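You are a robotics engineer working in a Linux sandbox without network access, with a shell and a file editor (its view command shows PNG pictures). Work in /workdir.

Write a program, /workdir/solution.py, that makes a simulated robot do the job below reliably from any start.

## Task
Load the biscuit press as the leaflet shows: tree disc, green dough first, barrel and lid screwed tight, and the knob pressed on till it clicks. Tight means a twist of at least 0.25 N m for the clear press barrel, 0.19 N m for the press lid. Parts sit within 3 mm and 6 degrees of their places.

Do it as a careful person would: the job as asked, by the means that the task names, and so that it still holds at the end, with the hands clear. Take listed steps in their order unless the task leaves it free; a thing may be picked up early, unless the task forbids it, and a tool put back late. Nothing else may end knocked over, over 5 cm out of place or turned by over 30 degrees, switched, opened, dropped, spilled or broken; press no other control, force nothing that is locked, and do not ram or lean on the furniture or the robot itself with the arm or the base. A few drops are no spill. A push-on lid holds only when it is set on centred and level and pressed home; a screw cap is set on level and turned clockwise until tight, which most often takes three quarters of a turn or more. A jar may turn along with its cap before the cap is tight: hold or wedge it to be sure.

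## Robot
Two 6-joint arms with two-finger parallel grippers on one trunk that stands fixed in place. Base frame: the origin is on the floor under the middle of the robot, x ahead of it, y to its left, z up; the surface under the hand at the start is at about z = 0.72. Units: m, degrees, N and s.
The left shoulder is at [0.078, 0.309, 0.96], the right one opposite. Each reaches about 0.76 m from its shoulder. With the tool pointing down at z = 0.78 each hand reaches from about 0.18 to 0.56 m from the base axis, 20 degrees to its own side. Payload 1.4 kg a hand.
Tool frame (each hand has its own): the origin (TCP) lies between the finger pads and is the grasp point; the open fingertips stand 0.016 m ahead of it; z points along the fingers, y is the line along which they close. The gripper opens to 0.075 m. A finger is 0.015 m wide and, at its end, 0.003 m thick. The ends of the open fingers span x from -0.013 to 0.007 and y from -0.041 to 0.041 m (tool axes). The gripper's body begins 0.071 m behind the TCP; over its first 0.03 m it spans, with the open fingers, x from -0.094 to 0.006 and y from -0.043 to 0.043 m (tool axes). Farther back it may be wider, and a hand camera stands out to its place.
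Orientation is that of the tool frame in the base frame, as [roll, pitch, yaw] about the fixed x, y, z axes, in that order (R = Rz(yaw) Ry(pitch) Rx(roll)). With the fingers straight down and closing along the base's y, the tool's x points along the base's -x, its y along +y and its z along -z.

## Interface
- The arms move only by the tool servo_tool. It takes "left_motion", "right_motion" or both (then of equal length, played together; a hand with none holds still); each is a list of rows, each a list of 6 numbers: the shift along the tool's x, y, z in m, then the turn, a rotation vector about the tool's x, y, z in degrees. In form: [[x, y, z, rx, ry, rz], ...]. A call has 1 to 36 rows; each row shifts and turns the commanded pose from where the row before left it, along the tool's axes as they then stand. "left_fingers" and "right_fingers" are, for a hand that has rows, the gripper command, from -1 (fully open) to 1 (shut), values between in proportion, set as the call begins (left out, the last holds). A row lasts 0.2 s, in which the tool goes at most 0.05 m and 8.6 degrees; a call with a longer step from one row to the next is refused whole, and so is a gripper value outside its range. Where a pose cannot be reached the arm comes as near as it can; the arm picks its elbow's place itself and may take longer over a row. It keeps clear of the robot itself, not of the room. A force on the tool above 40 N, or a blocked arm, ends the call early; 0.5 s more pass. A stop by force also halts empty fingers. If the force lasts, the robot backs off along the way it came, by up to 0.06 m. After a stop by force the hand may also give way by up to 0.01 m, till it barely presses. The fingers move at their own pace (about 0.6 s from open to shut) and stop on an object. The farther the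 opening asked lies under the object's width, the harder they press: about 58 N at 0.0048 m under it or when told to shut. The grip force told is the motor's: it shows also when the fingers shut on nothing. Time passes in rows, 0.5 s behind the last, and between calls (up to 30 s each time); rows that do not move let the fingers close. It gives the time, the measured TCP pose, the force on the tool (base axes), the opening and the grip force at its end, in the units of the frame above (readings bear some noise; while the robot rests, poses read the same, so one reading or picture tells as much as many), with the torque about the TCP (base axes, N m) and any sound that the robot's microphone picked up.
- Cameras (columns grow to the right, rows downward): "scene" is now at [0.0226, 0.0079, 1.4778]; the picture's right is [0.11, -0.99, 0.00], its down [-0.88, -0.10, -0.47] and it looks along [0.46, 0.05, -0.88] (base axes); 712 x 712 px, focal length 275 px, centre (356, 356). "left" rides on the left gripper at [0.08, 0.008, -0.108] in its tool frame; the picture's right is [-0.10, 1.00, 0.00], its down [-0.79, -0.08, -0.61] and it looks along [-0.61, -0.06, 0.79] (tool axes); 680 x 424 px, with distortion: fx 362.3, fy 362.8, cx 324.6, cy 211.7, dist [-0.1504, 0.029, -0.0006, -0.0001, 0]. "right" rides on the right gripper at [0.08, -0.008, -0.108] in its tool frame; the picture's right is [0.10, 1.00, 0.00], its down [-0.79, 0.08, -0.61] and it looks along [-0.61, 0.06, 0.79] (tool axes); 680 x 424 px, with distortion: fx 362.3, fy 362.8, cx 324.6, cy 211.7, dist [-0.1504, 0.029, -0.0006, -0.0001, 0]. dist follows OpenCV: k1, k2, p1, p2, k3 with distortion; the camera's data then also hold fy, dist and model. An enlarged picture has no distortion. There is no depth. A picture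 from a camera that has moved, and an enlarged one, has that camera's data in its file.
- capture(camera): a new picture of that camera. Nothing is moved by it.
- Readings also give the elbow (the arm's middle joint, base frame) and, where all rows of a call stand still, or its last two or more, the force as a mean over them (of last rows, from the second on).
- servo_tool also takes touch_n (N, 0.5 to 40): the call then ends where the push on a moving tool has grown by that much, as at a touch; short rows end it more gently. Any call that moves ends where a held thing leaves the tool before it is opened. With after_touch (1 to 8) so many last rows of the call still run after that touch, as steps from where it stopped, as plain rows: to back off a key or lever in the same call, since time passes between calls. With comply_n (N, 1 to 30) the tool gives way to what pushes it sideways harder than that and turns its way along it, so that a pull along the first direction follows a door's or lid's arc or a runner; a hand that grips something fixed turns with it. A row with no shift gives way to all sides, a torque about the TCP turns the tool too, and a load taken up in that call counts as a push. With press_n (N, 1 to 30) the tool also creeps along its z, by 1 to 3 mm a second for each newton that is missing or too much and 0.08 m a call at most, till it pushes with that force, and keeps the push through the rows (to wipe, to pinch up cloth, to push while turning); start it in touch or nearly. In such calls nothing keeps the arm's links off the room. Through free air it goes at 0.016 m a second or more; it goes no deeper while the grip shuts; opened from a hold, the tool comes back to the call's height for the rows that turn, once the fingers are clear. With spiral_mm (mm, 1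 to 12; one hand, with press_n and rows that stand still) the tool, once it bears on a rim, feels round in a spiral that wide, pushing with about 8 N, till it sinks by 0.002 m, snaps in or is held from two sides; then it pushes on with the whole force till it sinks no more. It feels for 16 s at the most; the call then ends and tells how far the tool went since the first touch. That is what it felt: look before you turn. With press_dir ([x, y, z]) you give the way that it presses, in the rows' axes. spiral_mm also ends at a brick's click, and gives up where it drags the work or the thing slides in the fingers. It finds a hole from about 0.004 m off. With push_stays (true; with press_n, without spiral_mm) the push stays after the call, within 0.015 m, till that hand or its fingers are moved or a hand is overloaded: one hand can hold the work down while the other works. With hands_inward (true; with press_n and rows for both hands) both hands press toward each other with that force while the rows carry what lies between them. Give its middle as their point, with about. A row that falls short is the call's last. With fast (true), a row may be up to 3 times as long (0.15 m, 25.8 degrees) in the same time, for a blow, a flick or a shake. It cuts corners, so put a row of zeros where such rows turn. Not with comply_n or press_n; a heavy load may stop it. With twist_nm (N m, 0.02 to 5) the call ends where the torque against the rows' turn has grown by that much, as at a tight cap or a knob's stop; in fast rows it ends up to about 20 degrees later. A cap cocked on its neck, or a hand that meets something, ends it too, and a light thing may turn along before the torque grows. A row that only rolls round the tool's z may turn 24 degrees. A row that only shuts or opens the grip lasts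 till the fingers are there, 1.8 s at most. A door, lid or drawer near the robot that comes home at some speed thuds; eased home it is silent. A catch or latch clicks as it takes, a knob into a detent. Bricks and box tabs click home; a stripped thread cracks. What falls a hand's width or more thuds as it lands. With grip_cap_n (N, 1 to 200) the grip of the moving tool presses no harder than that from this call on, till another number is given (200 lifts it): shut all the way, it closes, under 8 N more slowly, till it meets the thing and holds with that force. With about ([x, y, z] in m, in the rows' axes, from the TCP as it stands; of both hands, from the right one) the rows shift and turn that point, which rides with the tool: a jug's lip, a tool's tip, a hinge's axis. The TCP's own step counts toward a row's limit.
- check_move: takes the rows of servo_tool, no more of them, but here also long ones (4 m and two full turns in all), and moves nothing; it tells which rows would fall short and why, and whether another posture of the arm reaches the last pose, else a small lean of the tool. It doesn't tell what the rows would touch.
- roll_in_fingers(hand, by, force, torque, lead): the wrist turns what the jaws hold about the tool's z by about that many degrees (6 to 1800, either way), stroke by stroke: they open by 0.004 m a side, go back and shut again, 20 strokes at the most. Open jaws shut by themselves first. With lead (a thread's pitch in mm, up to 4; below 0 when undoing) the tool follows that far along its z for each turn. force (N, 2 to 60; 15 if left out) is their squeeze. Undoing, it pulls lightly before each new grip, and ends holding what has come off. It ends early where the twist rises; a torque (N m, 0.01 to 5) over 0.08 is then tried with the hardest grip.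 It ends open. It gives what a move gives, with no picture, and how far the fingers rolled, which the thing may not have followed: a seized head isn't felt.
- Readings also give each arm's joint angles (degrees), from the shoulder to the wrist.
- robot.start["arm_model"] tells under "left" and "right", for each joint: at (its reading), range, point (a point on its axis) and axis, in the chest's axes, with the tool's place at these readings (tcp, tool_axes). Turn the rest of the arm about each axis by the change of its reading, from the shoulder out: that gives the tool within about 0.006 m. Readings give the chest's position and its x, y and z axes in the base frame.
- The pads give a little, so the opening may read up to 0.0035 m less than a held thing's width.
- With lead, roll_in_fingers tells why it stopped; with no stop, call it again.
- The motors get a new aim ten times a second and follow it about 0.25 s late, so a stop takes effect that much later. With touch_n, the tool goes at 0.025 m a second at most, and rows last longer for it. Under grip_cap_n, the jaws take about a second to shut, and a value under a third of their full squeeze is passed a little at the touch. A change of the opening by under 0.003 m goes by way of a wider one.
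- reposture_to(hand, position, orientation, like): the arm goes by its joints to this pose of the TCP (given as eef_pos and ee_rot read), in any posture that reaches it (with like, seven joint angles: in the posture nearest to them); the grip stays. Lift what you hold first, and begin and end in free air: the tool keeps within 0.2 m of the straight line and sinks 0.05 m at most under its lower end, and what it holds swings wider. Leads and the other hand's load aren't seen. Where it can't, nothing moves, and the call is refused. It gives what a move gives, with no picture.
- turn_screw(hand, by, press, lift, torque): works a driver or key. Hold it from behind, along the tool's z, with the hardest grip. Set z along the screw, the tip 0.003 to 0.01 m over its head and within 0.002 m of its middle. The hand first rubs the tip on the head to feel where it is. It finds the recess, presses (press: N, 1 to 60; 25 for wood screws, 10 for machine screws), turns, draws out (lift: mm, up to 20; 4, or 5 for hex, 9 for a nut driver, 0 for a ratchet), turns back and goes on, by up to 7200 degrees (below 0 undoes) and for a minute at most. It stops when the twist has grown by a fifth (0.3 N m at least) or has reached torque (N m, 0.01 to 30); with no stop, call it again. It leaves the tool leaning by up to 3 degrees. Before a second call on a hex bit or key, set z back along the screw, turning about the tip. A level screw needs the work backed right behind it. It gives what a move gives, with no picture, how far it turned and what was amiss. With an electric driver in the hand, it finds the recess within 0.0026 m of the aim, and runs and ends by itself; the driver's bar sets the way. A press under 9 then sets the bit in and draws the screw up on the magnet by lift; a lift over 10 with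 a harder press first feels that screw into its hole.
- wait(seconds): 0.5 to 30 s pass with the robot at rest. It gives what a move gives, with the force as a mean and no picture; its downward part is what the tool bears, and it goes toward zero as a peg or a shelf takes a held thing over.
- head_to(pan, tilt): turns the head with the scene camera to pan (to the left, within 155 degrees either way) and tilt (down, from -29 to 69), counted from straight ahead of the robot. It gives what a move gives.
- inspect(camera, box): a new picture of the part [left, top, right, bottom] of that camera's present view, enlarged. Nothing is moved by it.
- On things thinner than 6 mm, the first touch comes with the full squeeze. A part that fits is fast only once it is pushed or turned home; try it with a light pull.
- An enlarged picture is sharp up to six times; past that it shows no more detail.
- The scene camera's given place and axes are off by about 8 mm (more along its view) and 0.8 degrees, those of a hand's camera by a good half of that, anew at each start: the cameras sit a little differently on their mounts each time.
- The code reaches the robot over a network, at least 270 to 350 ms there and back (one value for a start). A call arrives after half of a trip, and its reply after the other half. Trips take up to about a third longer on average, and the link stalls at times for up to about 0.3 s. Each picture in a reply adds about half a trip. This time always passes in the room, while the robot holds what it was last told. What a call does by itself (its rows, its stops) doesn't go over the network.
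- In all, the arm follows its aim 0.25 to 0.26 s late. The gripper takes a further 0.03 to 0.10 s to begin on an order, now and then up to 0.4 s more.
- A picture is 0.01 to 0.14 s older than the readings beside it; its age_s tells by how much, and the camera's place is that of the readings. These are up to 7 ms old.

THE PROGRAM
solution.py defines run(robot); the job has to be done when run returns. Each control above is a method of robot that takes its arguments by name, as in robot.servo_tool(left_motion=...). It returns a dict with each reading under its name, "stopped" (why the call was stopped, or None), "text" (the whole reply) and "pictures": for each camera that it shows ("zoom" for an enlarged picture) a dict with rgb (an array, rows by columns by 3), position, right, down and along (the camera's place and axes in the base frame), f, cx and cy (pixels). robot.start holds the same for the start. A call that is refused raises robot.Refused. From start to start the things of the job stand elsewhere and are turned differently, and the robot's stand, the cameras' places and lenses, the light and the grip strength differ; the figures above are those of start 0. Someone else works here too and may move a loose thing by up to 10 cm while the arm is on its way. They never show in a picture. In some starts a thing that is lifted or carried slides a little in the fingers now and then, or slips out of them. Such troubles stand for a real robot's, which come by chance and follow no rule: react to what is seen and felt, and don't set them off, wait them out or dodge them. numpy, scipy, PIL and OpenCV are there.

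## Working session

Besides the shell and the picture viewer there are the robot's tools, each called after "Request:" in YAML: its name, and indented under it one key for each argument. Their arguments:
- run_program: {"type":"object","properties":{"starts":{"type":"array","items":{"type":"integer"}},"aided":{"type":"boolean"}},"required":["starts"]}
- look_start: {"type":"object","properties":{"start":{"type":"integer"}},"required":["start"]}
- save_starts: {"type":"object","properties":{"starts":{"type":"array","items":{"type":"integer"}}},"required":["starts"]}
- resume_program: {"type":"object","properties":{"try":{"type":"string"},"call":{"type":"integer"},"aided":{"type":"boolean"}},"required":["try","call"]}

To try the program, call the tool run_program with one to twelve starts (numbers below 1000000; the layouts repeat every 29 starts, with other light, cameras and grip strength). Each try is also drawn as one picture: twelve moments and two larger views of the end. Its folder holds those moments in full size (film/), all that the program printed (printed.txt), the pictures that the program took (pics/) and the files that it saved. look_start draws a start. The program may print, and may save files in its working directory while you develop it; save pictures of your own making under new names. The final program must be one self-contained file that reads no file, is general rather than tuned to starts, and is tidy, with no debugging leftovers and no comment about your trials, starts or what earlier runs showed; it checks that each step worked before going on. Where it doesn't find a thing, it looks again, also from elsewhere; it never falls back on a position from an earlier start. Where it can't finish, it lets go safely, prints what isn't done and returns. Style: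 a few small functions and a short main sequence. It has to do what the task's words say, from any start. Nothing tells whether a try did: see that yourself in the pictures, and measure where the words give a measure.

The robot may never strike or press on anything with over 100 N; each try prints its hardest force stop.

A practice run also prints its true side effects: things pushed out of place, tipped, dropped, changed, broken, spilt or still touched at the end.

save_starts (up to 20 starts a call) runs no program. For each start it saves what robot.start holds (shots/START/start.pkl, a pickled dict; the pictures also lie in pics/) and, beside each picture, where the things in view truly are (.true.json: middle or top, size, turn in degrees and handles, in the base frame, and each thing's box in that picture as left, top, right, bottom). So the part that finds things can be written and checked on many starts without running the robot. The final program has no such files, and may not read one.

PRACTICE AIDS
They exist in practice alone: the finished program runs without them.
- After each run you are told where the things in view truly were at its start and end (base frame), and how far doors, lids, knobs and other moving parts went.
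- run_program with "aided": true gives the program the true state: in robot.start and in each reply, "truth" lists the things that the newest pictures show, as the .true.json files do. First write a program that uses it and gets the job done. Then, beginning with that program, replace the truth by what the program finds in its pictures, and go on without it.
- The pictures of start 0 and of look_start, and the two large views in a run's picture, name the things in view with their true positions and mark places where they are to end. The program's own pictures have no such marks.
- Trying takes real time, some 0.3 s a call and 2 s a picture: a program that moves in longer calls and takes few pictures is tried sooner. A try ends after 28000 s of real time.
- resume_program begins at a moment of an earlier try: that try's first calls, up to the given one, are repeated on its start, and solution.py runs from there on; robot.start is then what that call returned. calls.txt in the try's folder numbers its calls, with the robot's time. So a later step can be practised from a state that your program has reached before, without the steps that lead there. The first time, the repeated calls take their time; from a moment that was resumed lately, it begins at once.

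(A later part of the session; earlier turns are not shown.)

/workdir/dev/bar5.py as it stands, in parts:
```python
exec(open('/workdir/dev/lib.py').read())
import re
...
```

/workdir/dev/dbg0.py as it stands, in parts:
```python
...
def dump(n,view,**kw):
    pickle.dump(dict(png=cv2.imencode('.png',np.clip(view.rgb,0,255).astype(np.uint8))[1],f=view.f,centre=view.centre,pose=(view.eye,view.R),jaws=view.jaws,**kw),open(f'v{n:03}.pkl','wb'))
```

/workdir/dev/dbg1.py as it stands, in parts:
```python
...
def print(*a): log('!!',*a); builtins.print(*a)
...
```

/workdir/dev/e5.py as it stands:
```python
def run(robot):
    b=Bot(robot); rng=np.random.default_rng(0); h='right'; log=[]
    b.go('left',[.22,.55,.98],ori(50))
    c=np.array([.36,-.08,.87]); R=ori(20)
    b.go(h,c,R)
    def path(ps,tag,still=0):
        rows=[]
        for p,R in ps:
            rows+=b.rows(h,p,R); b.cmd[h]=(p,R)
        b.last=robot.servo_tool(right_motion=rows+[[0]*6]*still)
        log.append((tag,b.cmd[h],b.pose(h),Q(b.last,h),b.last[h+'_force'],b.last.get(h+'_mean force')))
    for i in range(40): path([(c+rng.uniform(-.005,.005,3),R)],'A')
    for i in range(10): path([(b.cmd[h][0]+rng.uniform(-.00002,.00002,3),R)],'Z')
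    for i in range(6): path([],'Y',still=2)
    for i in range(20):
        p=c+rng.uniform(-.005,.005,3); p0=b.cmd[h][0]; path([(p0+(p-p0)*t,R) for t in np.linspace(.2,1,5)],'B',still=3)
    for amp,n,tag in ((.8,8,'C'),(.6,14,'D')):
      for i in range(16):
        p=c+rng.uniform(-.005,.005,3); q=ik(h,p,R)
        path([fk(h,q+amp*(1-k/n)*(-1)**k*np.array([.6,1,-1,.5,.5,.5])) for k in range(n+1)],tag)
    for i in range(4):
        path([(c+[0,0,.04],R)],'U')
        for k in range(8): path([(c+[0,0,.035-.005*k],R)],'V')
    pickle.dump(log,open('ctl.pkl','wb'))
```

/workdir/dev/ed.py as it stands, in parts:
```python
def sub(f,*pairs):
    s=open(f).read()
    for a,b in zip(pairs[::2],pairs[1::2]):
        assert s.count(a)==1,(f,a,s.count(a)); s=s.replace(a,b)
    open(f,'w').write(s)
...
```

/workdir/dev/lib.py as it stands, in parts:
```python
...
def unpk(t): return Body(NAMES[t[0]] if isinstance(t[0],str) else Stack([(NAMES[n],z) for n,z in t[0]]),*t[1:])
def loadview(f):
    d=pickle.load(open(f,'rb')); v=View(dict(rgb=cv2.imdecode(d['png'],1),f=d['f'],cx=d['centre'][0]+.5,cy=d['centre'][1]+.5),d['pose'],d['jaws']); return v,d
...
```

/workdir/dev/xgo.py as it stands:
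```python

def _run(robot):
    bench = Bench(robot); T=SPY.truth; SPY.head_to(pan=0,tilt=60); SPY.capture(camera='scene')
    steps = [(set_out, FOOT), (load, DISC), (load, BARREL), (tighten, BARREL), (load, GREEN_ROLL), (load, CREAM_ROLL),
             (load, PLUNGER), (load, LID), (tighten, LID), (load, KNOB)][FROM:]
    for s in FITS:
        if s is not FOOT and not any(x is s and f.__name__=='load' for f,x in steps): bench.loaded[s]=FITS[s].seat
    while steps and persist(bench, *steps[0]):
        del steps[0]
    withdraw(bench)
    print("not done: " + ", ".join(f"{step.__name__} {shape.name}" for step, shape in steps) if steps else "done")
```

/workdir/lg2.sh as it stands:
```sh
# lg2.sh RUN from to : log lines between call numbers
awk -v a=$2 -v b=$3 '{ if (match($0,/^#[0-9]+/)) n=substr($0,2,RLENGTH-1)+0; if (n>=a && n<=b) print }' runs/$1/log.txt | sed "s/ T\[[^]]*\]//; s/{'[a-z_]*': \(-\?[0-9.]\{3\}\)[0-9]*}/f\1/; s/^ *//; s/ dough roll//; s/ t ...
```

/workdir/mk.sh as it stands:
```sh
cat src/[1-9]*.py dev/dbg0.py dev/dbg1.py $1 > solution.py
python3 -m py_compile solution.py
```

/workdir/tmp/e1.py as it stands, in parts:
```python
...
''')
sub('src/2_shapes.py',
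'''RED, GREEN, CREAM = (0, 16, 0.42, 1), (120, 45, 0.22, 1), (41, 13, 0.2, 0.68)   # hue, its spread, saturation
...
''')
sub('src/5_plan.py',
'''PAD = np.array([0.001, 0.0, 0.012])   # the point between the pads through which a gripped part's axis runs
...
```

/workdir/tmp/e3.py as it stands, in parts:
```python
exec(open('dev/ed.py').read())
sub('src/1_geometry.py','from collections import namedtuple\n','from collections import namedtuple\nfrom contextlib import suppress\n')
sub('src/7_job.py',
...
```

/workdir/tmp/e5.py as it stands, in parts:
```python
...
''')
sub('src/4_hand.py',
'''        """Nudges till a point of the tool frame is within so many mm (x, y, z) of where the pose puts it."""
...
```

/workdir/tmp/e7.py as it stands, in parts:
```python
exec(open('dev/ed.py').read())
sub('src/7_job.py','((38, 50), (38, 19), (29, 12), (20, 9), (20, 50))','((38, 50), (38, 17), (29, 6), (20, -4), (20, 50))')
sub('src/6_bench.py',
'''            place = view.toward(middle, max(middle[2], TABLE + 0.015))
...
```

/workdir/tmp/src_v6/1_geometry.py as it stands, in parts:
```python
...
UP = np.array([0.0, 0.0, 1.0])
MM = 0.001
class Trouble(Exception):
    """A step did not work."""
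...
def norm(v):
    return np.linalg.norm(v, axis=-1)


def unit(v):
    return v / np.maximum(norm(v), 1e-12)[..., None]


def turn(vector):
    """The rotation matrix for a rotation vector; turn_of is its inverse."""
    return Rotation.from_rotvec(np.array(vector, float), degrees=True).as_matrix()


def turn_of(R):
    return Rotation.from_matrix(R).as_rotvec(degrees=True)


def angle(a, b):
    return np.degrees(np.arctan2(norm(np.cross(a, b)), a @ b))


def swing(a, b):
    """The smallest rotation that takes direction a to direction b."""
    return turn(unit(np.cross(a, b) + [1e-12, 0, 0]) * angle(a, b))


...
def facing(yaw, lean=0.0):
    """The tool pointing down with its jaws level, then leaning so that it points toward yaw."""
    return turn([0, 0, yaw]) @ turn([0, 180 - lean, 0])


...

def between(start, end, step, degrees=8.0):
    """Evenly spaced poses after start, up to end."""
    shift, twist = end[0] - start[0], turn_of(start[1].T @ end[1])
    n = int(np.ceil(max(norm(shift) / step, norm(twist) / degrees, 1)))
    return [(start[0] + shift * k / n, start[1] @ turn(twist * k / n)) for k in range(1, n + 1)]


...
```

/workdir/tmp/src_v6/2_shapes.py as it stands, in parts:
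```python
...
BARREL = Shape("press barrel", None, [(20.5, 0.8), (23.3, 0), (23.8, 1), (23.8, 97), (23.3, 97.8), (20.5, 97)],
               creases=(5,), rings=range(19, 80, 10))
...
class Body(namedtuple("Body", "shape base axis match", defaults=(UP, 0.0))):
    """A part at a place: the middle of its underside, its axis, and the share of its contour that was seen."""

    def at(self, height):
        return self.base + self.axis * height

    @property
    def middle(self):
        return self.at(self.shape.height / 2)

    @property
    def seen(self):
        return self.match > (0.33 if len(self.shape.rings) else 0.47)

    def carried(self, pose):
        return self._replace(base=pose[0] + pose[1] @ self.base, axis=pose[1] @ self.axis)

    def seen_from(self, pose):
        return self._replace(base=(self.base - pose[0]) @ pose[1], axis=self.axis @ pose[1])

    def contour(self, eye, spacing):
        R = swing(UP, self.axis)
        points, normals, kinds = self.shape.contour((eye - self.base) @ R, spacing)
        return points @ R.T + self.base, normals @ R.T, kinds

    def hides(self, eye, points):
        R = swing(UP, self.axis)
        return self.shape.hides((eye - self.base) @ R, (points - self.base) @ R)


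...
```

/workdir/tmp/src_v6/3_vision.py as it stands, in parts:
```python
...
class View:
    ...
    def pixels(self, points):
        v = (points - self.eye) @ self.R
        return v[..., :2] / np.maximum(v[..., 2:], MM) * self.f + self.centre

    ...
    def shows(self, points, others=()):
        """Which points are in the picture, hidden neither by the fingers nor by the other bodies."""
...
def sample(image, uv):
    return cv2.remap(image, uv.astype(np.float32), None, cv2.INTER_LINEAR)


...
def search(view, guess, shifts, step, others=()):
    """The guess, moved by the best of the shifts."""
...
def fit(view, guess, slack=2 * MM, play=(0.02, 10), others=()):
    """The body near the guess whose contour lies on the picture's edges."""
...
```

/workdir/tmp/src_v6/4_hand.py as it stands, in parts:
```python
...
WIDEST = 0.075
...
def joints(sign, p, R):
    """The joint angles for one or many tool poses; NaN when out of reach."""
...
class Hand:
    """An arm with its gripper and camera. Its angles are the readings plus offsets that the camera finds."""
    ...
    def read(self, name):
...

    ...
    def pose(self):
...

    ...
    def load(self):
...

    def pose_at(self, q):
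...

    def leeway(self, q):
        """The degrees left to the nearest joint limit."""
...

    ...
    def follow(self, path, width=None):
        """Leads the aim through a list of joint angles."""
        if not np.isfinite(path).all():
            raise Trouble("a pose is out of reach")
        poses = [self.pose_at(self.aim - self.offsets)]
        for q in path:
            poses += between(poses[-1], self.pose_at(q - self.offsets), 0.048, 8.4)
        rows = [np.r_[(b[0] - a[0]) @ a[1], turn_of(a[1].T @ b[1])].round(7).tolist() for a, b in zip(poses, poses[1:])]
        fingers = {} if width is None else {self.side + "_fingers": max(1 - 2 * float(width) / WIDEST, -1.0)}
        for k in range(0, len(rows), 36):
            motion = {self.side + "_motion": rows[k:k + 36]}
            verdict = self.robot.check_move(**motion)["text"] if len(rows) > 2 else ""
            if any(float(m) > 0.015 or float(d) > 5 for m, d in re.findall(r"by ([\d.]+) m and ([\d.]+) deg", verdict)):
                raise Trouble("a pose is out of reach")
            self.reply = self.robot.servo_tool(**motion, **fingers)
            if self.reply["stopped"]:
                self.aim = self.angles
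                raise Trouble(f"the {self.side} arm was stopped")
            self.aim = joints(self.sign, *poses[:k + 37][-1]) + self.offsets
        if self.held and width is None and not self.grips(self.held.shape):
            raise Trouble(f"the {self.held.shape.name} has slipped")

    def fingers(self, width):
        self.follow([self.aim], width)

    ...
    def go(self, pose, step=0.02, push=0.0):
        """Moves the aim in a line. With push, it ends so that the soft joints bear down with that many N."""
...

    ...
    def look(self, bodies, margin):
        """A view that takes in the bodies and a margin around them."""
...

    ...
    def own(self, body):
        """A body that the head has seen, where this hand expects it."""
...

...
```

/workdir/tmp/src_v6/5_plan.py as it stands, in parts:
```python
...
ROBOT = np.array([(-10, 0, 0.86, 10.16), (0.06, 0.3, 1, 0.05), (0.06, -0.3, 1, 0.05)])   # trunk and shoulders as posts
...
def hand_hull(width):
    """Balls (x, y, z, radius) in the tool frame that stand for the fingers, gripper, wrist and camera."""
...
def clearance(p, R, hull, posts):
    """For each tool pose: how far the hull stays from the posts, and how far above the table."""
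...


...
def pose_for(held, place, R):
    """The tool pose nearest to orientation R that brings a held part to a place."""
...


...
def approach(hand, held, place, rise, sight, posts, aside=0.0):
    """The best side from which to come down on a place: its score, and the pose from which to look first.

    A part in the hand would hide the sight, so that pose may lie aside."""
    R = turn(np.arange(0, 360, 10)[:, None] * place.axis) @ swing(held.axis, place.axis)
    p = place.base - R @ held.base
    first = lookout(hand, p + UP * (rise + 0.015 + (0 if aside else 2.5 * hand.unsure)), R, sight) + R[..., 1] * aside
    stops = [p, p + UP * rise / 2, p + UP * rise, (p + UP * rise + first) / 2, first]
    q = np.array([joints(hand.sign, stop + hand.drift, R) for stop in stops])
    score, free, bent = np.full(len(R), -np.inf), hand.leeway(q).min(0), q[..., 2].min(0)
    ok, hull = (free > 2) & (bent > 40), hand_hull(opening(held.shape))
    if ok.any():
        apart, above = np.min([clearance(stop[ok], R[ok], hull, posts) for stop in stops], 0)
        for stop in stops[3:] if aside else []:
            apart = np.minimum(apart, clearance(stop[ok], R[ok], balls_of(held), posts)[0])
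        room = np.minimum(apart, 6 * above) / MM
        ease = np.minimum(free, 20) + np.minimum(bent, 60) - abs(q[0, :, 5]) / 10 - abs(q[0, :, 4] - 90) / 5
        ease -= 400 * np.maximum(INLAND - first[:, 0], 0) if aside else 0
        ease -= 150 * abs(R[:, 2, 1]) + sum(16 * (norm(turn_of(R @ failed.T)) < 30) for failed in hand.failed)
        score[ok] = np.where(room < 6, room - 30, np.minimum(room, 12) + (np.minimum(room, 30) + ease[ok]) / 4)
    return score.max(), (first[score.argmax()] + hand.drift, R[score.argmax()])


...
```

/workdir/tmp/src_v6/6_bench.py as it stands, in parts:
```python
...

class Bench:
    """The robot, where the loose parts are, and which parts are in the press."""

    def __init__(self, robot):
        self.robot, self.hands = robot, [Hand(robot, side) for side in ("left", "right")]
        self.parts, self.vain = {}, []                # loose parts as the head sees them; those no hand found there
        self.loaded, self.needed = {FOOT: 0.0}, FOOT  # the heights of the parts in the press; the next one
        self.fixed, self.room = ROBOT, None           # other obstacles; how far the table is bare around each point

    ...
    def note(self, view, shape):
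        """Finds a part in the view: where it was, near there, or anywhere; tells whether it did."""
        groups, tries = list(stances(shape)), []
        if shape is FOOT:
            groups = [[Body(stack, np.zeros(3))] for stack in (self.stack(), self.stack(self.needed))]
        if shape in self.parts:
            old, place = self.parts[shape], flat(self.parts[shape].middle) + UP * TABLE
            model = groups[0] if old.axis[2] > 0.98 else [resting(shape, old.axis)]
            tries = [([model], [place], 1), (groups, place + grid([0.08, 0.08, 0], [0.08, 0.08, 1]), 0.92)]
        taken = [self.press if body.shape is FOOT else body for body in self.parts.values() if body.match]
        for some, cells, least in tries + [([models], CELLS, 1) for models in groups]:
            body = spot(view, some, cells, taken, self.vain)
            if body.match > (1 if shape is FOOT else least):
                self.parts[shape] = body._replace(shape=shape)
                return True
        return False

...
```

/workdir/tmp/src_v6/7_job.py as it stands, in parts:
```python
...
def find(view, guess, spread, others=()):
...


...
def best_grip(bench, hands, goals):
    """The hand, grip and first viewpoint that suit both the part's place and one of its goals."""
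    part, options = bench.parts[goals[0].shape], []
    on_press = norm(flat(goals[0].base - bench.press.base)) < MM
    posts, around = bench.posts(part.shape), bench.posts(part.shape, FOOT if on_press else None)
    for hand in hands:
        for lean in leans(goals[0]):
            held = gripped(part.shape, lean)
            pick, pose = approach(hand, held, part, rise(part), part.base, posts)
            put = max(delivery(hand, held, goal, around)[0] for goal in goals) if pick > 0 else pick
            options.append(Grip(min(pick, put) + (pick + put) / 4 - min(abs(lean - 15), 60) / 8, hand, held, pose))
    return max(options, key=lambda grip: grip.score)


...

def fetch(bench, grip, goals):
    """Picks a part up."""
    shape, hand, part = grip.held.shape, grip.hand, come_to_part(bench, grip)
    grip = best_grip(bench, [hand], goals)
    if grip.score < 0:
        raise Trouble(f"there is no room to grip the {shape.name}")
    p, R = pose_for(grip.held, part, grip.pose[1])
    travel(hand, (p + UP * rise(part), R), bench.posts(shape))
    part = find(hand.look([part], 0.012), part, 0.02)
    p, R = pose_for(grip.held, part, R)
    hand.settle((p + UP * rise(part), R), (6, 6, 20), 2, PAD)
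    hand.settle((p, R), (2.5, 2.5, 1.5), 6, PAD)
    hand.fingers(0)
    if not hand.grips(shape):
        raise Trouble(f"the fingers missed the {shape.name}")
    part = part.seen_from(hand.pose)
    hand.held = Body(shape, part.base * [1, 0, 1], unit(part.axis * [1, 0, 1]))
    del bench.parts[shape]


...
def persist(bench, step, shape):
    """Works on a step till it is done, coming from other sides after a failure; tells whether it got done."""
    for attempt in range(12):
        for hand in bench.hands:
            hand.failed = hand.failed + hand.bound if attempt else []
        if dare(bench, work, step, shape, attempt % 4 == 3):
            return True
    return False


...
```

```bash
cd /workdir && cat > dev/xbody.py <<'EOF'

def _run(robot):
    robot=robot.r; rng=np.random.default_rng(int(robot.start['left_eef_pos'][0]*1e4)); out=[]
    for side in ('left','right'):
        hand=Hand(robot,side); hand.go((np.array([.36,.3*hand.sign,.9]),facing(0)))
    for side in ('left','right'):
        hand=Hand(robot,side); hand.reply=robot.wait(seconds=0.5); n=0
        while n<250:
            p=np.array([rng.uniform(.12,.32),hand.sign*rng.uniform(-.08,.5),rng.uniform(.73,.95)]); R=facing(rng.uniform(0,360),rng.uniform(-60,60)*rng.random())
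            q=joints(hand.sign,p,R)
            if hand.leeway(q)<1: continue
            if clearance(p[None],R[None],hand_hull(WIDEST),ROBOT)[0][0]>0.05 and rng.random()<.8: continue
            n+=1; a=hand.reading
            row=np.r_[(p-a[0])@a[1],turn_of(a[1].T@R)].tolist()
            out.append((hand.sign,p,R,q,robot.check_move(**{side+'_motion':[row]})['text']))
    pickle.dump(out,open('body.pkl','wb'))
EOF
sh mk.sh dev/xbody.py
```

```text
(no output)
```

Request:
run_program:
  starts: [0,1,2,3]
  aided: true

```text
start 0: the program ran to its end; ended at 189 s after 510 calls; force stops 0; side effects: none; picture: runs/052_start0/film.png
truly, at the start (base frame, m): biscuit press foot middle [0.324, -0.14, 0.733], turned 167.0 degrees; tree disc middle [0.372, 0.242, 0.741], turned -126.0 degrees; green dough roll middle [0.544, 0.133, 0.742], turned -103.0 degrees; cream dough roll middle [0.529, 0.413, 0.737], turned -5.0 degrees; press plunger middle [0.479, -0.059, 0.767], turned 107.0 degrees; clear press barrel middle [0.653, 0.164, 0.769], turned -2.0 degrees; press lid middle [0.633, -0.205, 0.728], turned -23.0 degrees; plunger knob middle [0.693, 0.071, 0.733], turned 35.0 degrees; heart disc middle [0.419, 0.307, 0.741], turned -126.0 degrees; disc holder middle [0.372, 0.242, 0.73], turned -36.0 degrees; star disc middle [0.325, 0.177, 0.741], turned -126.0 degrees; dough board middle [0.556, 0.231, 0.724], turned 3.0 degrees
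truly, at the end (base frame, m): biscuit press foot middle [0.324, -0.14, 0.733], turned 167.0 degrees; tree disc middle [0.372, 0.242, 0.741], turned -126.0 degrees; green dough roll middle [0.544, 0.133, 0.742], turned -103.0 degrees; cream dough roll middle [0.529, 0.413, 0.737], turned -5.0 degrees; press plunger middle [0.479, -0.059, 0.767], turned 107.0 degrees; clear press barrel middle [0.653, 0.164, 0.769], turned -2.0 degrees; press lid middle [0.633, -0.205, 0.728], turned -23.0 degrees; plunger knob middle [0.693, 0.071, 0.733], turned 35.0 degrees; heart disc middle [0.419, 0.307, 0.741], turned -126.0 degrees; disc holder middle [0.372, 0.242, 0.73], turned -36.0 degrees; star disc middle [0.325, 0.177, 0.741], turned -126.0 degrees; dough board middle [0.556, 0.231, 0.724], turned 3.0 degrees

start 1: the program ran to its end; ended at 190 s after 510 calls; force stops 0; side effects: none; picture: runs/052_start1/film.png
truly, at the start (base frame, m): biscuit press foot middle [0.413, 0.009, 0.733], turned -49.0 degrees; tree disc middle [0.365, 0.343, 0.741], turned -101.0 degrees; green dough roll middle [0.68, 0.175, 0.737], turned -79.0 degrees; press plunger middle [0.506, 0.097, 0.767], turned 123.0 degrees; clear press barrel middle [0.536, -0.056, 0.769], turned -134.0 degrees; press lid middle [0.47, 0.177, 0.728], turned 81.0 degrees; plunger knob middle [0.274, -0.21, 0.733], turned 170.0 degrees; star disc middle [0.349, 0.265, 0.741], turned -101.0 degrees; disc holder middle [0.365, 0.343, 0.73], turned -11.0 degrees; heart disc middle [0.381, 0.422, 0.741], turned -101.0 degrees; dough board middle [0.56, 0.31, 0.724], turned 0.0 degrees
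truly, at the end (base frame, m): biscuit press foot middle [0.413, 0.009, 0.733], turned -49.0 degrees; tree disc middle [0.365, 0.343, 0.741], turned -101.0 degrees; green dough roll middle [0.68, 0.175, 0.737], turned -79.0 degrees; cream dough roll middle [0.695, 0.377, 0.737], turned 17.0 degrees; press plunger middle [0.506, 0.097, 0.767], turned 123.0 degrees; clear press barrel middle [0.536, -0.056, 0.769], turned -134.0 degrees; press lid middle [0.47, 0.177, 0.728], turned 81.0 degrees; plunger knob middle [0.274, -0.21, 0.733], turned 170.0 degrees; star disc middle [0.349, 0.265, 0.741], turned -101.0 degrees; disc holder middle [0.365, 0.343, 0.73], turned -11.0 degrees; heart disc middle [0.381, 0.422, 0.741], turned -101.0 degrees; dough board middle [0.56, 0.31, 0.724], turned 0.0 degrees

start 2: the program ran to its end; ended at 166 s after 510 calls; force stops 0; side effects: none; picture: runs/052_start2/film.png
truly, at the start (base frame, m): biscuit press foot middle [0.473, 0.039, 0.733], turned 33.0 degrees; tree disc middle [0.508, 0.219, 0.741], turned -89.0 degrees; green dough roll middle [0.385, 0.173, 0.737], turned 141.0 degrees; cream dough roll middle [0.703, -0.068, 0.737], turned 10.0 degrees; press plunger middle [0.57, -0.088, 0.767], turned -177.0 degrees; clear press barrel middle [0.702, 0.193, 0.769], turned 52.0 degrees; press lid middle [0.531, -0.163, 0.728], turned 143.0 degrees; plunger knob middle [0.625, -0.189, 0.733], turned -12.0 degrees; star disc middle [0.51, 0.139, 0.741], turned -89.0 degrees; disc holder middle [0.508, 0.219, 0.73], turned 1.0 degrees; heart disc middle [0.506, 0.299, 0.741], turned -89.0 degrees; dough board middle [0.61, 0.21, 0.724], turned 0.0 degrees
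truly, at the end (base frame, m): biscuit press foot middle [0.473, 0.039, 0.733], turned 33.0 degrees; tree disc middle [0.508, 0.219, 0.741], turned -89.0 degrees; green dough roll middle [0.385, 0.173, 0.737], turned 141.0 degrees; cream dough roll middle [0.703, -0.068, 0.737], turned 10.0 degrees; press plunger middle [0.57, -0.088, 0.767], turned -177.0 degrees; clear press barrel middle [0.702, 0.193, 0.769], turned 52.0 degrees; press lid middle [0.531, -0.163, 0.728], turned 143.0 degrees; plunger knob middle [0.625, -0.189, 0.733], turned -12.0 degrees; heart disc middle [0.506, 0.299, 0.741], turned -89.0 degrees; disc holder middle [0.508, 0.219, 0.73], turned 1.0 degrees; star disc middle [0.51, 0.139, 0.741], turned -89.0 degrees; dough board middle [0.61, 0.21, 0.724], turned 0.0 degrees

start 3: the program ran to its end; ended at 211 s after 510 calls; force stops 0; side effects: none; picture: runs/052_start3/film.png
truly, at the start (base frame, m): biscuit press foot middle [0.343, 0.131, 0.733], turned -151.0 degrees; tree disc middle [0.316, 0.344, 0.741], turned -119.0 degrees; green dough roll middle [0.484, 0.151, 0.737], turned 41.0 degrees; cream dough roll middle [0.493, 0.088, 0.737], turned -12.0 degrees; press plunger middle [0.628, 0.193, 0.767], turned 85.0 degrees; clear press barrel middle [0.524, 0.025, 0.769], turned -89.0 degrees; press lid middle [0.581, -0.196, 0.728], turned 151.0 degrees; plunger knob middle [0.451, -0.123, 0.733], turned 80.0 degrees; star disc middle [0.277, 0.274, 0.741], turned -119.0 degrees; disc holder middle [0.316, 0.344, 0.73], turned -29.0 degrees; heart disc middle [0.354, 0.415, 0.741], turned -119.0 degrees; dough board middle [0.51, 0.31, 0.724], turned 0.0 degrees
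truly, at the end (base frame, m): biscuit press foot middle [0.343, 0.131, 0.733], turned -151.0 degrees; tree disc middle [0.316, 0.344, 0.741], turned -119.0 degrees; green dough roll middle [0.484, 0.151, 0.737], turned 41.0 degrees; cream dough roll middle [0.493, 0.088, 0.737], turned -12.0 degrees; press plunger middle [0.628, 0.193, 0.767], turned 85.0 degrees; clear press barrel middle [0.524, 0.025, 0.769], turned -89.0 degrees; press lid middle [0.581, -0.196, 0.728], turned 151.0 degrees; plunger knob middle [0.451, -0.123, 0.733], turned 80.0 degrees; star disc middle [0.277, 0.274, 0.741], turned -119.0 degrees; disc holder middle [0.316, 0.344, 0.73], turned -29.0 degrees; heart disc middle [0.354, 0.415, 0.741], turned -119.0 degrees; dough board middle [0.51, 0.31, 0.724], turned 0.0 degrees; leaflet middle [0.777, 0.189, 0.853], turned -90.0 degrees
```

```bash
cd /workdir && cat > dev/body1.py <<'EOF'
exec(open('/workdir/dev/lib.py').read())
from collections import Counter
D=sum([pickle.load(open(f,'rb')) for f in glob.glob('runs/052_*/body.pkl')],[])
print(Counter(re.sub(r'[-\d.]+','#',d[4])[:130] for d in D).most_common(12))
p=np.array([d[1] for d in D]);R=np.array([d[2] for d in D]); sg=np.array([d[0] for d in D])
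short=np.array([float(m[1]) if (m:=re.search(r'by ([\d.]+) m',d[4])) else 0 for d in D]); body=np.array(['body' in d[4] for d in D]); bad=np.array(['short' in d[4] for d in D])
c=clearance(p,R,hand_hull(WIDEST),ROBOT)[0]
for lo in np.arange(-.08,.08,.01):
    k=(c>=lo)&(c<lo+.01); print(round(lo*1e3),k.sum(),body[k].mean().round(2),bad[k].mean().round(2))
# free space: hull points of poses that were fine
H=hand_hull(WIDEST); P=(p[:,None]+H[:,:3]@R.transpose(0,2,1)); P[...,1]*=sg[:,None]
F=P[~bad].reshape(-1,3); r=np.tile(H[:,3],(~bad).sum())
print('    ',*[f'{y:4.0f}' for y in np.arange(-100,560,40)])
for z in np.arange(1.12,.68,-.04):
    print(f'{z:.2f}',*[f'{(F[k,0]-r[k]).min()*1e3:4.0f}' if (k:=(abs(F[:,2]-z)<.02)&(abs(F[:,1]-y)<.02)).any() else '   .' for y in np.arange(-.1,.56,.04)])
EOF
python3 dev/body1.py
```

```text
[('every row is in reach', 1261), ("left hand would fall short: row # (row #: the arm would meet the robot's body; short by # m and # degrees; no clear posture reache", 374), ("right hand would fall short: row # (row #: the arm would meet the robot's body; short by # m and # degrees; no clear posture reach", 331), ("left hand would fall short: row # (row #: the arm would meet the robot's body; short by # m and # degrees; another posture of the ", 16), ("right hand would fall short: row # (row #: the arm would meet the robot's body; short by # m and # degrees; another posture of the", 12), ('right hand would fall short: row # (row #: joint # at its end (# is at the shoulder); short by # m and # degrees; no clear posture', 4), ('left hand would fall short: row # (row #: joint # at its end (# is at the shoulder); short by # m and # degrees; no clear posture ', 1), ('left hand would fall short: row # (row #: joint # at its end (# is at the shoulder); short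 by # m and # degrees; another posture o', 1)]
-80 9 1.0 1.0
-70 35 0.94 0.94
-60 49 0.98 0.98
-50 84 0.96 0.96
-40 102 0.94 0.96
-30 147 0.95 0.95
-20 182 0.79 0.8
-10 193 0.65 0.65
0 180 0.24 0.24
10 195 0.04 0.04
20 223 0.0 0.0
30 215 0.0 0.01
40 218 0.0 0.0
50 38 0.0 0.0
60 35 0.0 0.0
70 35 0.0 0.0
     -100  -60  -20   20   60  100  140  180  220  260  300  340  380  420  460  500  540
1.12    .    .  256  213  206  153  125  116  117  136  147   98  111   87   42   29  124
1.08    .  115   88   92   80   66   46   41   40   45   47   57   66   39   35   37   95
1.04   91   80  100   92   29   37   26   10   16   45   46   34   24   40    1   10   20
1.00  121   97   81   80   29   37   26   10   16   69   98   35   25  -31  -41   31   41
0.96  102   99   74  110   69   80   39   31   36   89   92   71    6  -23  -33   24   31
0.92  102   96   83   96  106   34   31   73   78   89  112   80   71   29   29   29   36
0.88  172  143  105   98  110   55   47   86   96  103  114   74   79   38   43   76   64
0.84  194  161  148  145  149  142  151  148  152  149  141  143  152  145   97   58   40
0.80  205  169  166  163  144  169  165  151  157  162  156  154  149  146   83   83   52
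0.76  224  193  191  181  160  152  145  158  153  172  163  140  152  137  122  105  112
0.72  227  211  194  193  166  150  150  159  141  185  169  145  157  159  120  114  108
0.68    .    .    .    .    .    .    .    .    .    .    .    .    .    .    .    .    .
```

```bash
cd /workdir && python3 - <<'EOF'
exec(open('dev/ed.py').read())
sub('src/1_geometry.py','''def between(start,''','''def row(start, end):
    """The row of servo_tool that leads from one pose to another."""
    return np.r_[(end[0] - start[0]) @ start[1], turn_of(start[1].T @ end[1])].round(7).tolist()


def between(start,''')
sub('src/4_hand.py','''        rows = [np.r_[(b[0] - a[0]) @ a[1], turn_of(a[1].T @ b[1])].round(7).tolist() for a, b in zip(poses, poses[1:])]
''','''        rows = [row(start, end) for start, end in zip(poses, poses[1:])]
''','''    def fingers(self, width):''','''    def meets_robot(self, pose):
        """Whether the arm would be held back by the robot's body at a pose, or a little nearer to the body."""
        q = joints(self.sign, pose[0] - [0.004, 0, 0], pose[1])
        rows = [row(self.pose_at(self.aim - self.offsets), self.pose_at(q - self.offsets))]
        return "body" in self.robot.check_move(**{self.side + "_motion": rows})["text"]

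    def fingers(self, width):''')
sub('src/2_shapes.py','''    def carried(self, pose):''','''    @property
    def reversed(self):
        return self._replace(base=self.at(self.shape.height), axis=-self.axis)

    def carried(self, pose):''')
sub('src/5_plan.py','''sum(16 * (norm(turn_of(R @ failed.T)) < 30) for failed in hand.failed)''','''16 * sum(norm(turn_of(R @ failed.T)) < 30 for failed in hand.failed) ** 1.5''')
sub('src/6_bench.py','''                self.parts[shape] = body._replace(shape=shape)
''','''                turned = shape is BARREL and body.axis @ self.parts.get(shape, body).axis < -0.5
                self.parts[shape] = body.reversed if turned else body._replace(shape=shape)
''','''class Bench:''','''def wrong_way(view, barrel):
    """Whether the barrel is the other way round. Only the end that takes the lid is bevelled inside."""
    slant, edges = angle(view.eye - barrel.middle, barrel.axis), []
    near = barrel if slant < 90 else barrel.reversed
    ring = turn(np.arange(360)[:, None] * near.axis) @ swing(UP, near.axis)[:, 0]
    for radius, height in np.array([(20.5, 98), (21.5, 98), (20.5, 97)]) * MM:
        points = near.at(height) + ring * radius
        step = 0.2 * MM * unit(np.cross(np.cross(near.axis, ring), points - view.eye))
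        outer, inner = sample(view.rgb, view.pixels(np.array([points + step, points - step])))
        edges.append(np.sqrt(norm(((outer - inner) * view.shows(points)[:, None]).reshape(-1, 15, 3).mean(1))).mean())
    bevel = (edges[1] + edges[2]) / 2 / (edges[0] + 1e-6)
    return bevel < 0.7 if slant < 60 else bevel > 1.2 and slant > 120


class Bench:''')
sub('src/7_job.py','''    return max(options, key=lambda grip: grip.score)
''','''    for grip in sorted(options, key=lambda grip: -grip.score):
        if grip.score < 0 or not grip.hand.meets_robot(pose_for(grip.held, grip.hand.own(part), grip.pose[1])):
            return grip
    return grip._replace(score=-np.inf)
''','''    part = find(hand.look([part], 0.012), part, 0.02)
    p, R = pose_for(grip.held, part, R)
''','''    part = look_closely(bench, hand, part)
    p, R = pose_for(grip.held, part, R)
''','''def fetch(bench, grip, goals):''','''def look_closely(bench, hand, part):
    """Measures a part from just above it; returns the part."""
    view = hand.look([part], 0.012)
    part = find(view, part, 0.02)
    if part.shape is BARREL and wrong_way(view, part):
        bench.parts[BARREL] = bench.parts[BARREL].reversed
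        raise Trouble("the press barrel is the other way round")
    return part


def fetch(bench, grip, goals):''','''range(12):
        for hand in bench.hands:''','''range(16):
        for hand in bench.hands:''')
EOF
awk 'length>120' src/*.py
cat > dev/bar6.py <<'EOF'
exec(open('/workdir/dev/lib.py').read())
from collections import Counter
c=Counter()
for o in pickle.load(open('tmp/bev.pkl','rb')):
    v,r=loadview(f'runs/{o[0]}/v{o[1]:03}.pkl'); b=[unpk(x['found']) for x in r['rec'] if x['found'][0]=='barrel'][-1]
    b=fit(v,b); w=bool(wrong_way(v,b)); w2=bool(wrong_way(v,fit(v,b.reversed))); c[o[3]>90,w,w2]+=1
    if w!=(o[3]>90) or w==w2: print(o,w,w2,round(angle(v.eye-b.middle,b.axis)))
print(c)
EOF
python3 dev/bar6.py
```

```text
('032_start0', 103, 0, 0, 16, np.float64(0.41), np.float64(0.7), -0.057, -0.198) False False 65
('033_start2', 93, 0, 0, 6, np.float64(0.26), np.float64(0.81), -0.058, -0.211) False False 74
('034_start2', 68, 0, 0, 12, np.float64(0.4), np.float64(0.78), 0.021, 0.207) False False 69
('036_start2', 218, 0, 0, 12, np.float64(0.4), np.float64(0.78), 0.032, 0.102) False False 70
('037_start1', 13, 0, 0, 47, np.float64(0.48), np.float64(0.7), -0.068, -0.534) True False 37
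('037_start1', 16, 0, 0, 51, np.float64(0.24), np.float64(0.71), -0.403, -0.947) True False 31
('038_start1', 13, 0, 0, 46, np.float64(0.48), np.float64(0.69), -0.065, -0.505) True False 38
('038_start1', 16, 0, 0, 51, np.float64(0.24), np.float64(0.73), -0.407, -0.946) True False 31
('042_start0', 73, 0, 0, 21, np.float64(0.4), np.float64(0.76), 0.103, 0.147) False False 60
('042_start31', 72, 0, 0, 10, np.float64(0.42), np.float64(0.81), 0.023, -0.028) False False 71
('042_start7', 80, 0, 0, 20, np.float64(0.4), np.float64(0.88), 0.045, 0.487) False False 60
('046_start58', 92, 0, 0, 16, np.float64(0.41), np.float64(0.83), 0.065, 0.217) False False 65
('046_start60', 100, 0, 0, 11, np.float64(0.43), np.float64(0.8), 0.037, -0.035) False False 71
('049_start118', 73, 0, 0, 11, np.float64(0.41), np.float64(0.79), 0.035, 0.147) False False 70
('050_start132', 34, 0, 0, 69, np.float64(0.21), np.float64(0.6), -0.161, -0.484) True False 16
Counter({(False, False, True): 520, (True, True, False): 36, (False, False, False): 10, (False, True, False): 5})
```

```bash
cd /workdir && sed -i 's/\[FROM:\]/[FROM:]; every=list(steps); steps=steps[:COUNT]/; s/for f,x in steps)/for f,x in every)/' dev/xgo.py && cat > go.sh <<'EOF'
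sh mk.sh "dev/xgo.py $3"; echo "FROM=$1; COUNT=${2:-10}" >> solution.py
EOF
sh go.sh 2 1
```

```text
(no output)
```

Request:
resume_program:
  try: "049_start132"
  call: 86
  aided: true

```text
start 132: the program ran to its end; ended at 312 s after 90 calls; force stops 0; side effects: none; picture: runs/053_start132/film.png
truly, at the start (base frame, m): biscuit press foot middle [0.403, 0.056, 0.733], turned -32.0 degrees; tree disc middle [0.42, 0.419, 0.741], turned -92.0 degrees; green dough roll middle [0.52, 0.229, 0.737], turned 67.0 degrees; cream dough roll middle [0.212, 0.32, 0.737], turned -97.0 degrees; press plunger middle [0.504, -0.046, 0.767], turned 88.0 degrees; clear press barrel middle [0.336, 0.208, 0.769], turned -102.0 degrees; press lid middle [0.583, 0.131, 0.728], turned 134.0 degrees; plunger knob middle [0.439, 0.149, 0.733], turned -179.0 degrees; star disc middle [0.417, 0.339, 0.741], turned -92.0 degrees; disc holder middle [0.42, 0.419, 0.73], turned -2.0 degrees; dough board middle [0.51, 0.41, 0.724], turned 0.0 degrees; heart disc middle [0.423, 0.499, 0.741], turned -92.0 degrees
truly, at the end (base frame, m): biscuit press foot middle [0.332, -0.007, 0.733], turned -51.0 degrees; tree disc middle [0.331, -0.006, 0.735], turned 144.0 degrees; green dough roll middle [0.52, 0.229, 0.737], turned 67.0 degrees; cream dough roll middle [0.212, 0.32, 0.737], turned -97.0 degrees; press plunger middle [0.504, -0.046, 0.767], turned 88.0 degrees; clear press barrel middle [0.332, -0.007, 0.79], turned -11.0 degrees; press lid middle [0.583, 0.131, 0.728], turned 134.0 degrees; plunger knob middle [0.44, 0.15, 0.733], turned -179.0 degrees; heart disc middle [0.423, 0.499, 0.741], turned -92.0 degrees; disc holder middle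 [0.42, 0.419, 0.73], turned -2.0 degrees; star disc middle [0.417, 0.339, 0.741], turned -92.0 degrees; icing pen pack middle [0.4, -0.74, 0.75], turned -95.0 degrees; dough board middle [0.51, 0.41, 0.724], turned 0.0 degrees; sprinkle tin middle [0.31, -0.78, 0.753], turned -90.0 degrees; ginger star pack middle [0.495, -0.745, 0.753], turned -86.0 degrees; red pizza box inner wall middle [0.41, -0.856, 0.741], turned to -0.0 degrees (shut 90.0, open 0.0)
truly, parts that move: red pizza box inner wall turns from 90 (shut) to 0 (open) degrees: -0 at the start, -0 to -0 on the way, -0 at the end
the press barrel is the other way round
done
```

```bash
cd /workdir && sh lg2.sh 053_start132 0 100 150 | grep -E "GRIP|==|!!|survey|SEAT|f1.0|f-1.0" | cut -c1-140; sh go.sh 2 1
```

```text
survey@10 foot121 barrel147 green133 cream153 plunger150 lid142 knob122 star150 heart142
GRIP l 15 s-481
GRIP l 65 s25
GRIP r 65 s-inf
== fetch press barrel
#13 l [404.8 139.2 892.8] F[2 -2 -1] w75.0 g0 f-1.0 
GRIP l 55 s25
!! the press barrel is the other way round
#21 l [314.3 507.5 963.3] F[0 -1 -1] w75.0 g0 f-1.0 
survey@25 foot123 barrel146 green133 cream153 plunger151 lid142 knob122 star150 heart142
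GRIP r 0 s-573
GRIP l 65 s-86
GRIP r 50 s19
== fetch press barrel
#28 r [437.5 -5.4 894.1] F[-4 -1 -1] w75.0 g0 f-1.0 
GRIP r 65 s23
#42 r [410. 60.6 754.8] F[-2 -1 0] w46.5 g55 f1.0 |barrel [406, 90, 746] y-174.0 t90
== set_down 
#51 r [359.3 -409.4 802.5] F[1 0 -1] w75.0 g0 f-1.0 |barrel [378, -403, 769] y-74.0 t0
#53 r [310.9 -510. 964.3] F[-2 1 -2] w75.0 g0 f-1.0 
survey@57 foot122 green133 cream154 plunger151 lid142 knob142 star150 heart142 barrel143
GRIP r 15 s58
== fetch press barrel
#60 r [355. -395.1 860.5] F[3 -1 0] w75.0 g0 f-1.0 
GRIP r 15 s57
#69 r [374.9 -405.4 813.3] F[1 0 1] w46.2 g55 f1.0 |barrel [378, -402, 769] y-74.0 t0
== put_in 
== pass_rim [25.8 1.3 4.]
#87 r [331.1 2.1 837.] F[0 0 -1] w75.0 g0 f-1.0 |tree [331, -6, 735] y144.0 t0 |barrel [332, -7, 790] y-11.0 t0
SEAT [0.2 0.2 20.9] tilt 0.2 0.77
#90 r [314. -518.6 967.2] F[-1 1 -2] w75.0 g0 f-1.0 
!! done
```

Request:
resume_program:
  try: "049_start132"
  call: 112
  aided: true

```text
start 132: the program ran to its end; ended at 351 s after 84 calls; force stops 0; side effects: none; picture: runs/054_start132/film.png
truly, at the start (base frame, m): biscuit press foot middle [0.403, 0.056, 0.733], turned -32.0 degrees; tree disc middle [0.42, 0.419, 0.741], turned -92.0 degrees; green dough roll middle [0.52, 0.229, 0.737], turned 67.0 degrees; cream dough roll middle [0.212, 0.32, 0.737], turned -97.0 degrees; press plunger middle [0.504, -0.046, 0.767], turned 88.0 degrees; clear press barrel middle [0.336, 0.208, 0.769], turned -102.0 degrees; press lid middle [0.583, 0.131, 0.728], turned 134.0 degrees; plunger knob middle [0.439, 0.149, 0.733], turned -179.0 degrees; star disc middle [0.417, 0.339, 0.741], turned -92.0 degrees; disc holder middle [0.42, 0.419, 0.73], turned -2.0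 degrees; dough board middle [0.51, 0.41, 0.724], turned 0.0 degrees; heart disc middle [0.423, 0.499, 0.741], turned -92.0 degrees
truly, at the end (base frame, m): biscuit press foot middle [0.332, -0.006, 0.733], turned -51.0 degrees; tree disc middle [0.331, -0.005, 0.735], turned 144.0 degrees; green dough roll middle [0.52, 0.229, 0.737], turned 67.0 degrees; cream dough roll middle [0.212, 0.32, 0.737], turned -97.0 degrees; press plunger middle [0.504, -0.046, 0.767], turned 88.0 degrees; clear press barrel middle [0.332, -0.006, 0.79], turned -127.0 degrees; press lid middle [0.583, 0.131, 0.728], turned 134.0 degrees; plunger knob middle [0.44, 0.15, 0.733], turned -179.0 degrees; heart disc middle [0.423, 0.499, 0.741], turned -92.0 degrees; disc holder middle [0.42, 0.419, 0.73], turned -2.0 degrees; star disc middle [0.417, 0.339, 0.741], turned -92.0 degrees; dough board middle [0.51, 0.41, 0.724], turned 0.0 degrees; icing pen pack middle [0.4, -0.74, 0.75], turned -95.0 degrees; sprinkle tin middle [0.31, -0.78, 0.753], turned -90.0 degrees; ginger star pack middle [0.495, -0.745, 0.753], turned -86.0 degrees; red pizza box inner wall middle [0.41, -0.856, 0.741], turned to -0.0 degrees (shut 90.0, open 0.0)
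truly, parts that move: red pizza box inner wall turns from 90 (shut) to 0 (open) degrees: -0 at the start, -0 to -0 on the way, -0 at the end
done
```

```bash
cd /workdir && sh lg2.sh 054_start132 0 100 250 | cut -c1-200 | head -70
```

```text
#6 every row is in reach
#7 l [310.7 511.1 971.7] F[2 1 2] w74.7 g0 f-1.0 
survey@12 foot122 barrel146 green133 cream153 plunger150 lid142 knob142 star150 heart142
GRIP l 15 s-535
GRIP l 65 s46
GRIP r 65 s-inf
== fetch press barrel
#15 l [341.5 450.3 894.9] F[2 2 0] w74.7 g0 f-1.0 
see@16 barrel [361.5 528.9 751.3] a[90.7 -18.9] m0.77 d [4.8 -4.9 7.3]
see@16 barrel [361.5 528.9 751.3] a[90.7 -18.9] m0.77 d [0. 0. -0.]
drift [0. 0. 0.] -> [4.8 -4.9 7.3] offs [0. 0. 0. 0. 0. 0.]
GRIP l 50 s46
#19 l [348.7 443.5 809.9] F[0 0 1] w74.7 g0 
see@20 barrel [358.8 522.7 750.8] a[90.3 -18.3] m0.71 d [-2.8 -6.2 -0.5]
#22 l [338.8 436.7 804.5] F[2 1 -1] w74.7 g0 
#24 l [339.3 435.4 758.7] F[0 0 1] w74.7 g0 
#25 l [338.9 435.2 756.7] F[-1 0 0] w74.7 g0 
#26 l [341.5 437. 756.5] F[-1 0 1] w74.7 g0 
#27 l [342. 437. 756.5] F[1 0 2] w46.5 g55 f1.0 |barrel [349, 471, 744] y-9.0 t90
== set_down 
#29 l [325. 403.3 908.2] F[-1 -1 0] w46.5 g55 |barrel [337, 389, 875] y-56.0 t4
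#31 l [329.3 403.8 838.3] F[0 -2 0] w46.5 g55 |barrel [343, 390, 807] y-55.0 t5
#32 inspect |barrel [343, 389, 806] y-55.0 t5
see@32 barrel [333.2 394.8 752.3] a[-0.4 0.7] m0.71 d [-0.9 -1.6 1.1]
#34 l [328.2 404. 806.1] F[0 0 1] w46.5 g55 |barrel [343, 388, 775] y-55.0 t4
#35 l [328.7 404. 806.2] F[1 0 0] w46.5 g55 |barrel [343, 388, 774] y-55.0 t4
#36 l [328.8 403.7 806.4] F[-1 0 0] w74.5 g0 f-1.0 |barrel [341, 385, 769] y-55.0 t0
#38 l [308.1 511. 967.4] F[1 1 -1] w74.5 g0 f-1.0 
#39 l [311.9 510.8 972.3] F[3 2 1] w74.5 g0 
survey@42 foot120 green133 cream153 plunger151 lid142 knob142 star150 heart142 barrel137
GRIP l 15 s58
== fetch press barrel
#45 l [313.3 385.2 873.4] F[1 1 0] w74.5 g0 f-1.0 
see@46 barrel [347. 394. 723.5] a[2.1 -2.4] m0.66 d [1.1 -0.1 -1.7]
see@46 barrel [347. 394. 723.5] a[2.1 -2.4] m0.66 d [-0. -0. 0.]
drift [2.8 -4.4 5.2] -> [-11.7 -16.4 1.4] offs [0. 0. 0. 2.7 -1.1 0.3]
GRIP l 15 s57
#49 l [338.5 387. 855.9] F[-2 0 0] w74.5 g0 
see@50 barrel [331.9 382.7 720.7] a[0.2 -0.2] m0.72 d [0.4 0.7 -0.7]
#52 l [341.2 388. 813.3] F[0 0 1] w74.5 g0 
#53 l [340.3 388.6 812.5] F[0 0 2] w46.0 g55 f1.0 
== put_in 
#55 l [367. 50.9 991.4] F[-2 2 -2] w46.0 g55 |barrel [369, 61, 944] y-126.0 t1
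#57 l [364.7 49.3 868.9] F[0 0 1] w46.0 g55 |barrel [366, 62, 822] y-127.0 t1
see@58 barrel [354.6 53.7 776.9] a[0.1 -0.2] m0.85 d [-0.3 0.4 -0.2]
see@58 foot [318. -16.8 725.3] a[-0.8 -0.] m0.70 d [-9.4 -3.9 3.8]
see@58 press [318. -16.9 725.3] a[-0.9 0.] m0.74 d [0. -0. -0.]
drift [-11.9 -16.6 1.4] -> [-21.5 -16.4 4.2] offs [0. 0. 0. 3.1 -0.5 0.3]
#60 l [328.4 -18.8 859.5] F[0 1 1] w46.0 g55 |barrel [332, -4, 811] y-127.0 t1
see@61 barrel [318.9 -9.8 767.3] a[0.2 0.1] m0.86 d [0. 0. -0.]
see@61 press [318.8 -14.2 725.3] a[-0.6 -0.] m0.68 d [1. -1.4 1.1]
OFF [0.1 3.9 42.] tilt 0.9
== pass_rim [25.8 1.3 4.]
#63 l [328. -23.4 850.] F[1 0 0] w46.0 g55 |barrel [332, -9, 802] y-127.0 t0
#64 l [327.5 -19.7 845.2] F[-1 2 -1] w46.0 g55 |barrel [330, -6, 797] y-127.0 t0
#65 l [327.5 -19.6 845.3] F[-2 2 -1] w46.0 g55 
#66 l [327.3 -20.8 846.1] F[-2 2 -1] w46.0 g55 |barrel [331, -7, 798] y-127.0 t0
#67 l [328.2 -21.1 847.9] F[0 1 -1] w46.0 g55 |barrel [331, -7, 799] y-127.0 t0
see@68 barrel [318.9 -13.2 755.6] a[-0.5 0.] m0.86 d [0. 0. -0.]
see@68 press [319.6 -13.8 725.4] a[-0.5 -0.2] m0.73 d [0.8 0.4 0.1]
OFF [-0.6 0.3 30.2] tilt 0.2
#70 l [330.1 -22.4 842.5] F[0 0 5] w46.0 g55 |barrel [333, -9, 795] y-127.0 t1
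see@71 barrel [321.6 -15.5 750.] a[-1.1 -0.5] m0.87 d [-0. -0. -0.]
see@71 press [320. -13.3 724.5] a[-0.5 -0.1] m0.73 d [0.4 0.5 -0.9]
OFF [1.6 -2.5 25.5] tilt 0.7
#73 l [329.4 -22.3 847.2] F[-1 1 -1] w46.0 g54 |barrel [332, -8, 798] y-127.0 t0
see@74 barrel [320.5 -14.9 754.8] a[-0.8 -0.3] m0.86 d [0. 0. 0.]
see@74 press [319.9 -14. 726.3] a[-0.7 -0.2] m0.71 d [-0. -0.7 1.7]
OFF [0.7 -1.3 28.5] tilt 0.1
#75 l [328.8 -21. 847.7] F[0 -1 -2] w46.0 g55 |barrel [332, -7, 799] y-127.0 t0
```

```bash
cd /workdir && head -8 runs/054_start132/log.txt | cut -c1-250; sed -n 100,116p runs/049_start132/calls.txt | tr '\n' ';'; grep -E "^#(10[0-9]|11[0-4]) " runs/049_start132/log.txt | cut -c1-60; head -12 runs/054_start132/calls.txt | tr '\n' ';'; ls runs/054_start132/film | head -20
```

```text
#6 every row is in reach
#7 t210.1 l [310.7 511.1 971.7] F[2 1 2] T[0.02, 0.02, 0.0] w74.7 g0 {'left_fingers': -1.0} 
   survey@12 foot122 barrel146 green133 cream153 plunger150 lid142 knob142 star150 heart142
   GRIP l 15 s-535
   GRIP l 65 s46
   GRIP r 65 s-inf
== fetch press barrel
#15 t248.0 l [341.5 450.3 894.9] F[2 2 0] T[-0.05, 0.04, -0.04] w74.7 g0 {'left_fingers': -1.0} 
100 187.2 s check_move;101 189.0 s servo_tool;102 189.4 s inspect;103 190.2 s check_move;104 192.0 s servo_tool;105 193.1 s servo_tool;106 194.3 s servo_tool;107 194.7 s check_move;108 201.0 s servo_tool;109 202.4 s servo_tool;110 203.8 s head_to;111 204.1 s inspect;112 204.6 s inspect;113 211.6 s check_move;114 214.7 s servo_tool;115 215.0 s inspect;116 216.3 s check_move;#101 t189.0 l [307.7 396.1 828.8] F[-1 0 0] T[0.01, 0.05, -0
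#104 t192.0 l [311.7 397.9 802.9] F[-1 -1 2] T[0.08, 0.07, -
#105 t193.1 l [311.7 398.1 803.3] F[0 0 0] T[0.0, -0.02, 0.0
#106 t194.3 l [311.8 398.2 803.3] F[0 -1 0] T[-0.01, 0.01, -
#108 t201.0 l [319.3 519.3 965.4] F[0 0 -2] T[0.01, -0.02, 0
#109 t202.4 l [319.5 519.6 971.] F[2 3 1] T[-0.05, 0.01, -0.
#114 t214.7 l [295.5 375.9 873.8] F[2 1 2] T[-0.03, 0.01, -0
1 0.2 s capture;2 0.7 s capture;3 1.3 s check_move;4 5.4 s servo_tool;5 5.8 s inspect;6 6.5 s check_move;7 11.1 s servo_tool;8 11.4 s inspect;9 13.2 s head_to;10 13.5 s inspect;11 14.0 s inspect;12 28.7 s check_move;00_144s.png
01_160s.png
02_178s.png
03_188s.png
04_200s.png
05_207s.png
06_244s.png
07_272s.png
08_288s.png
09_306s.png
10_342s.png
11_351s.png
```

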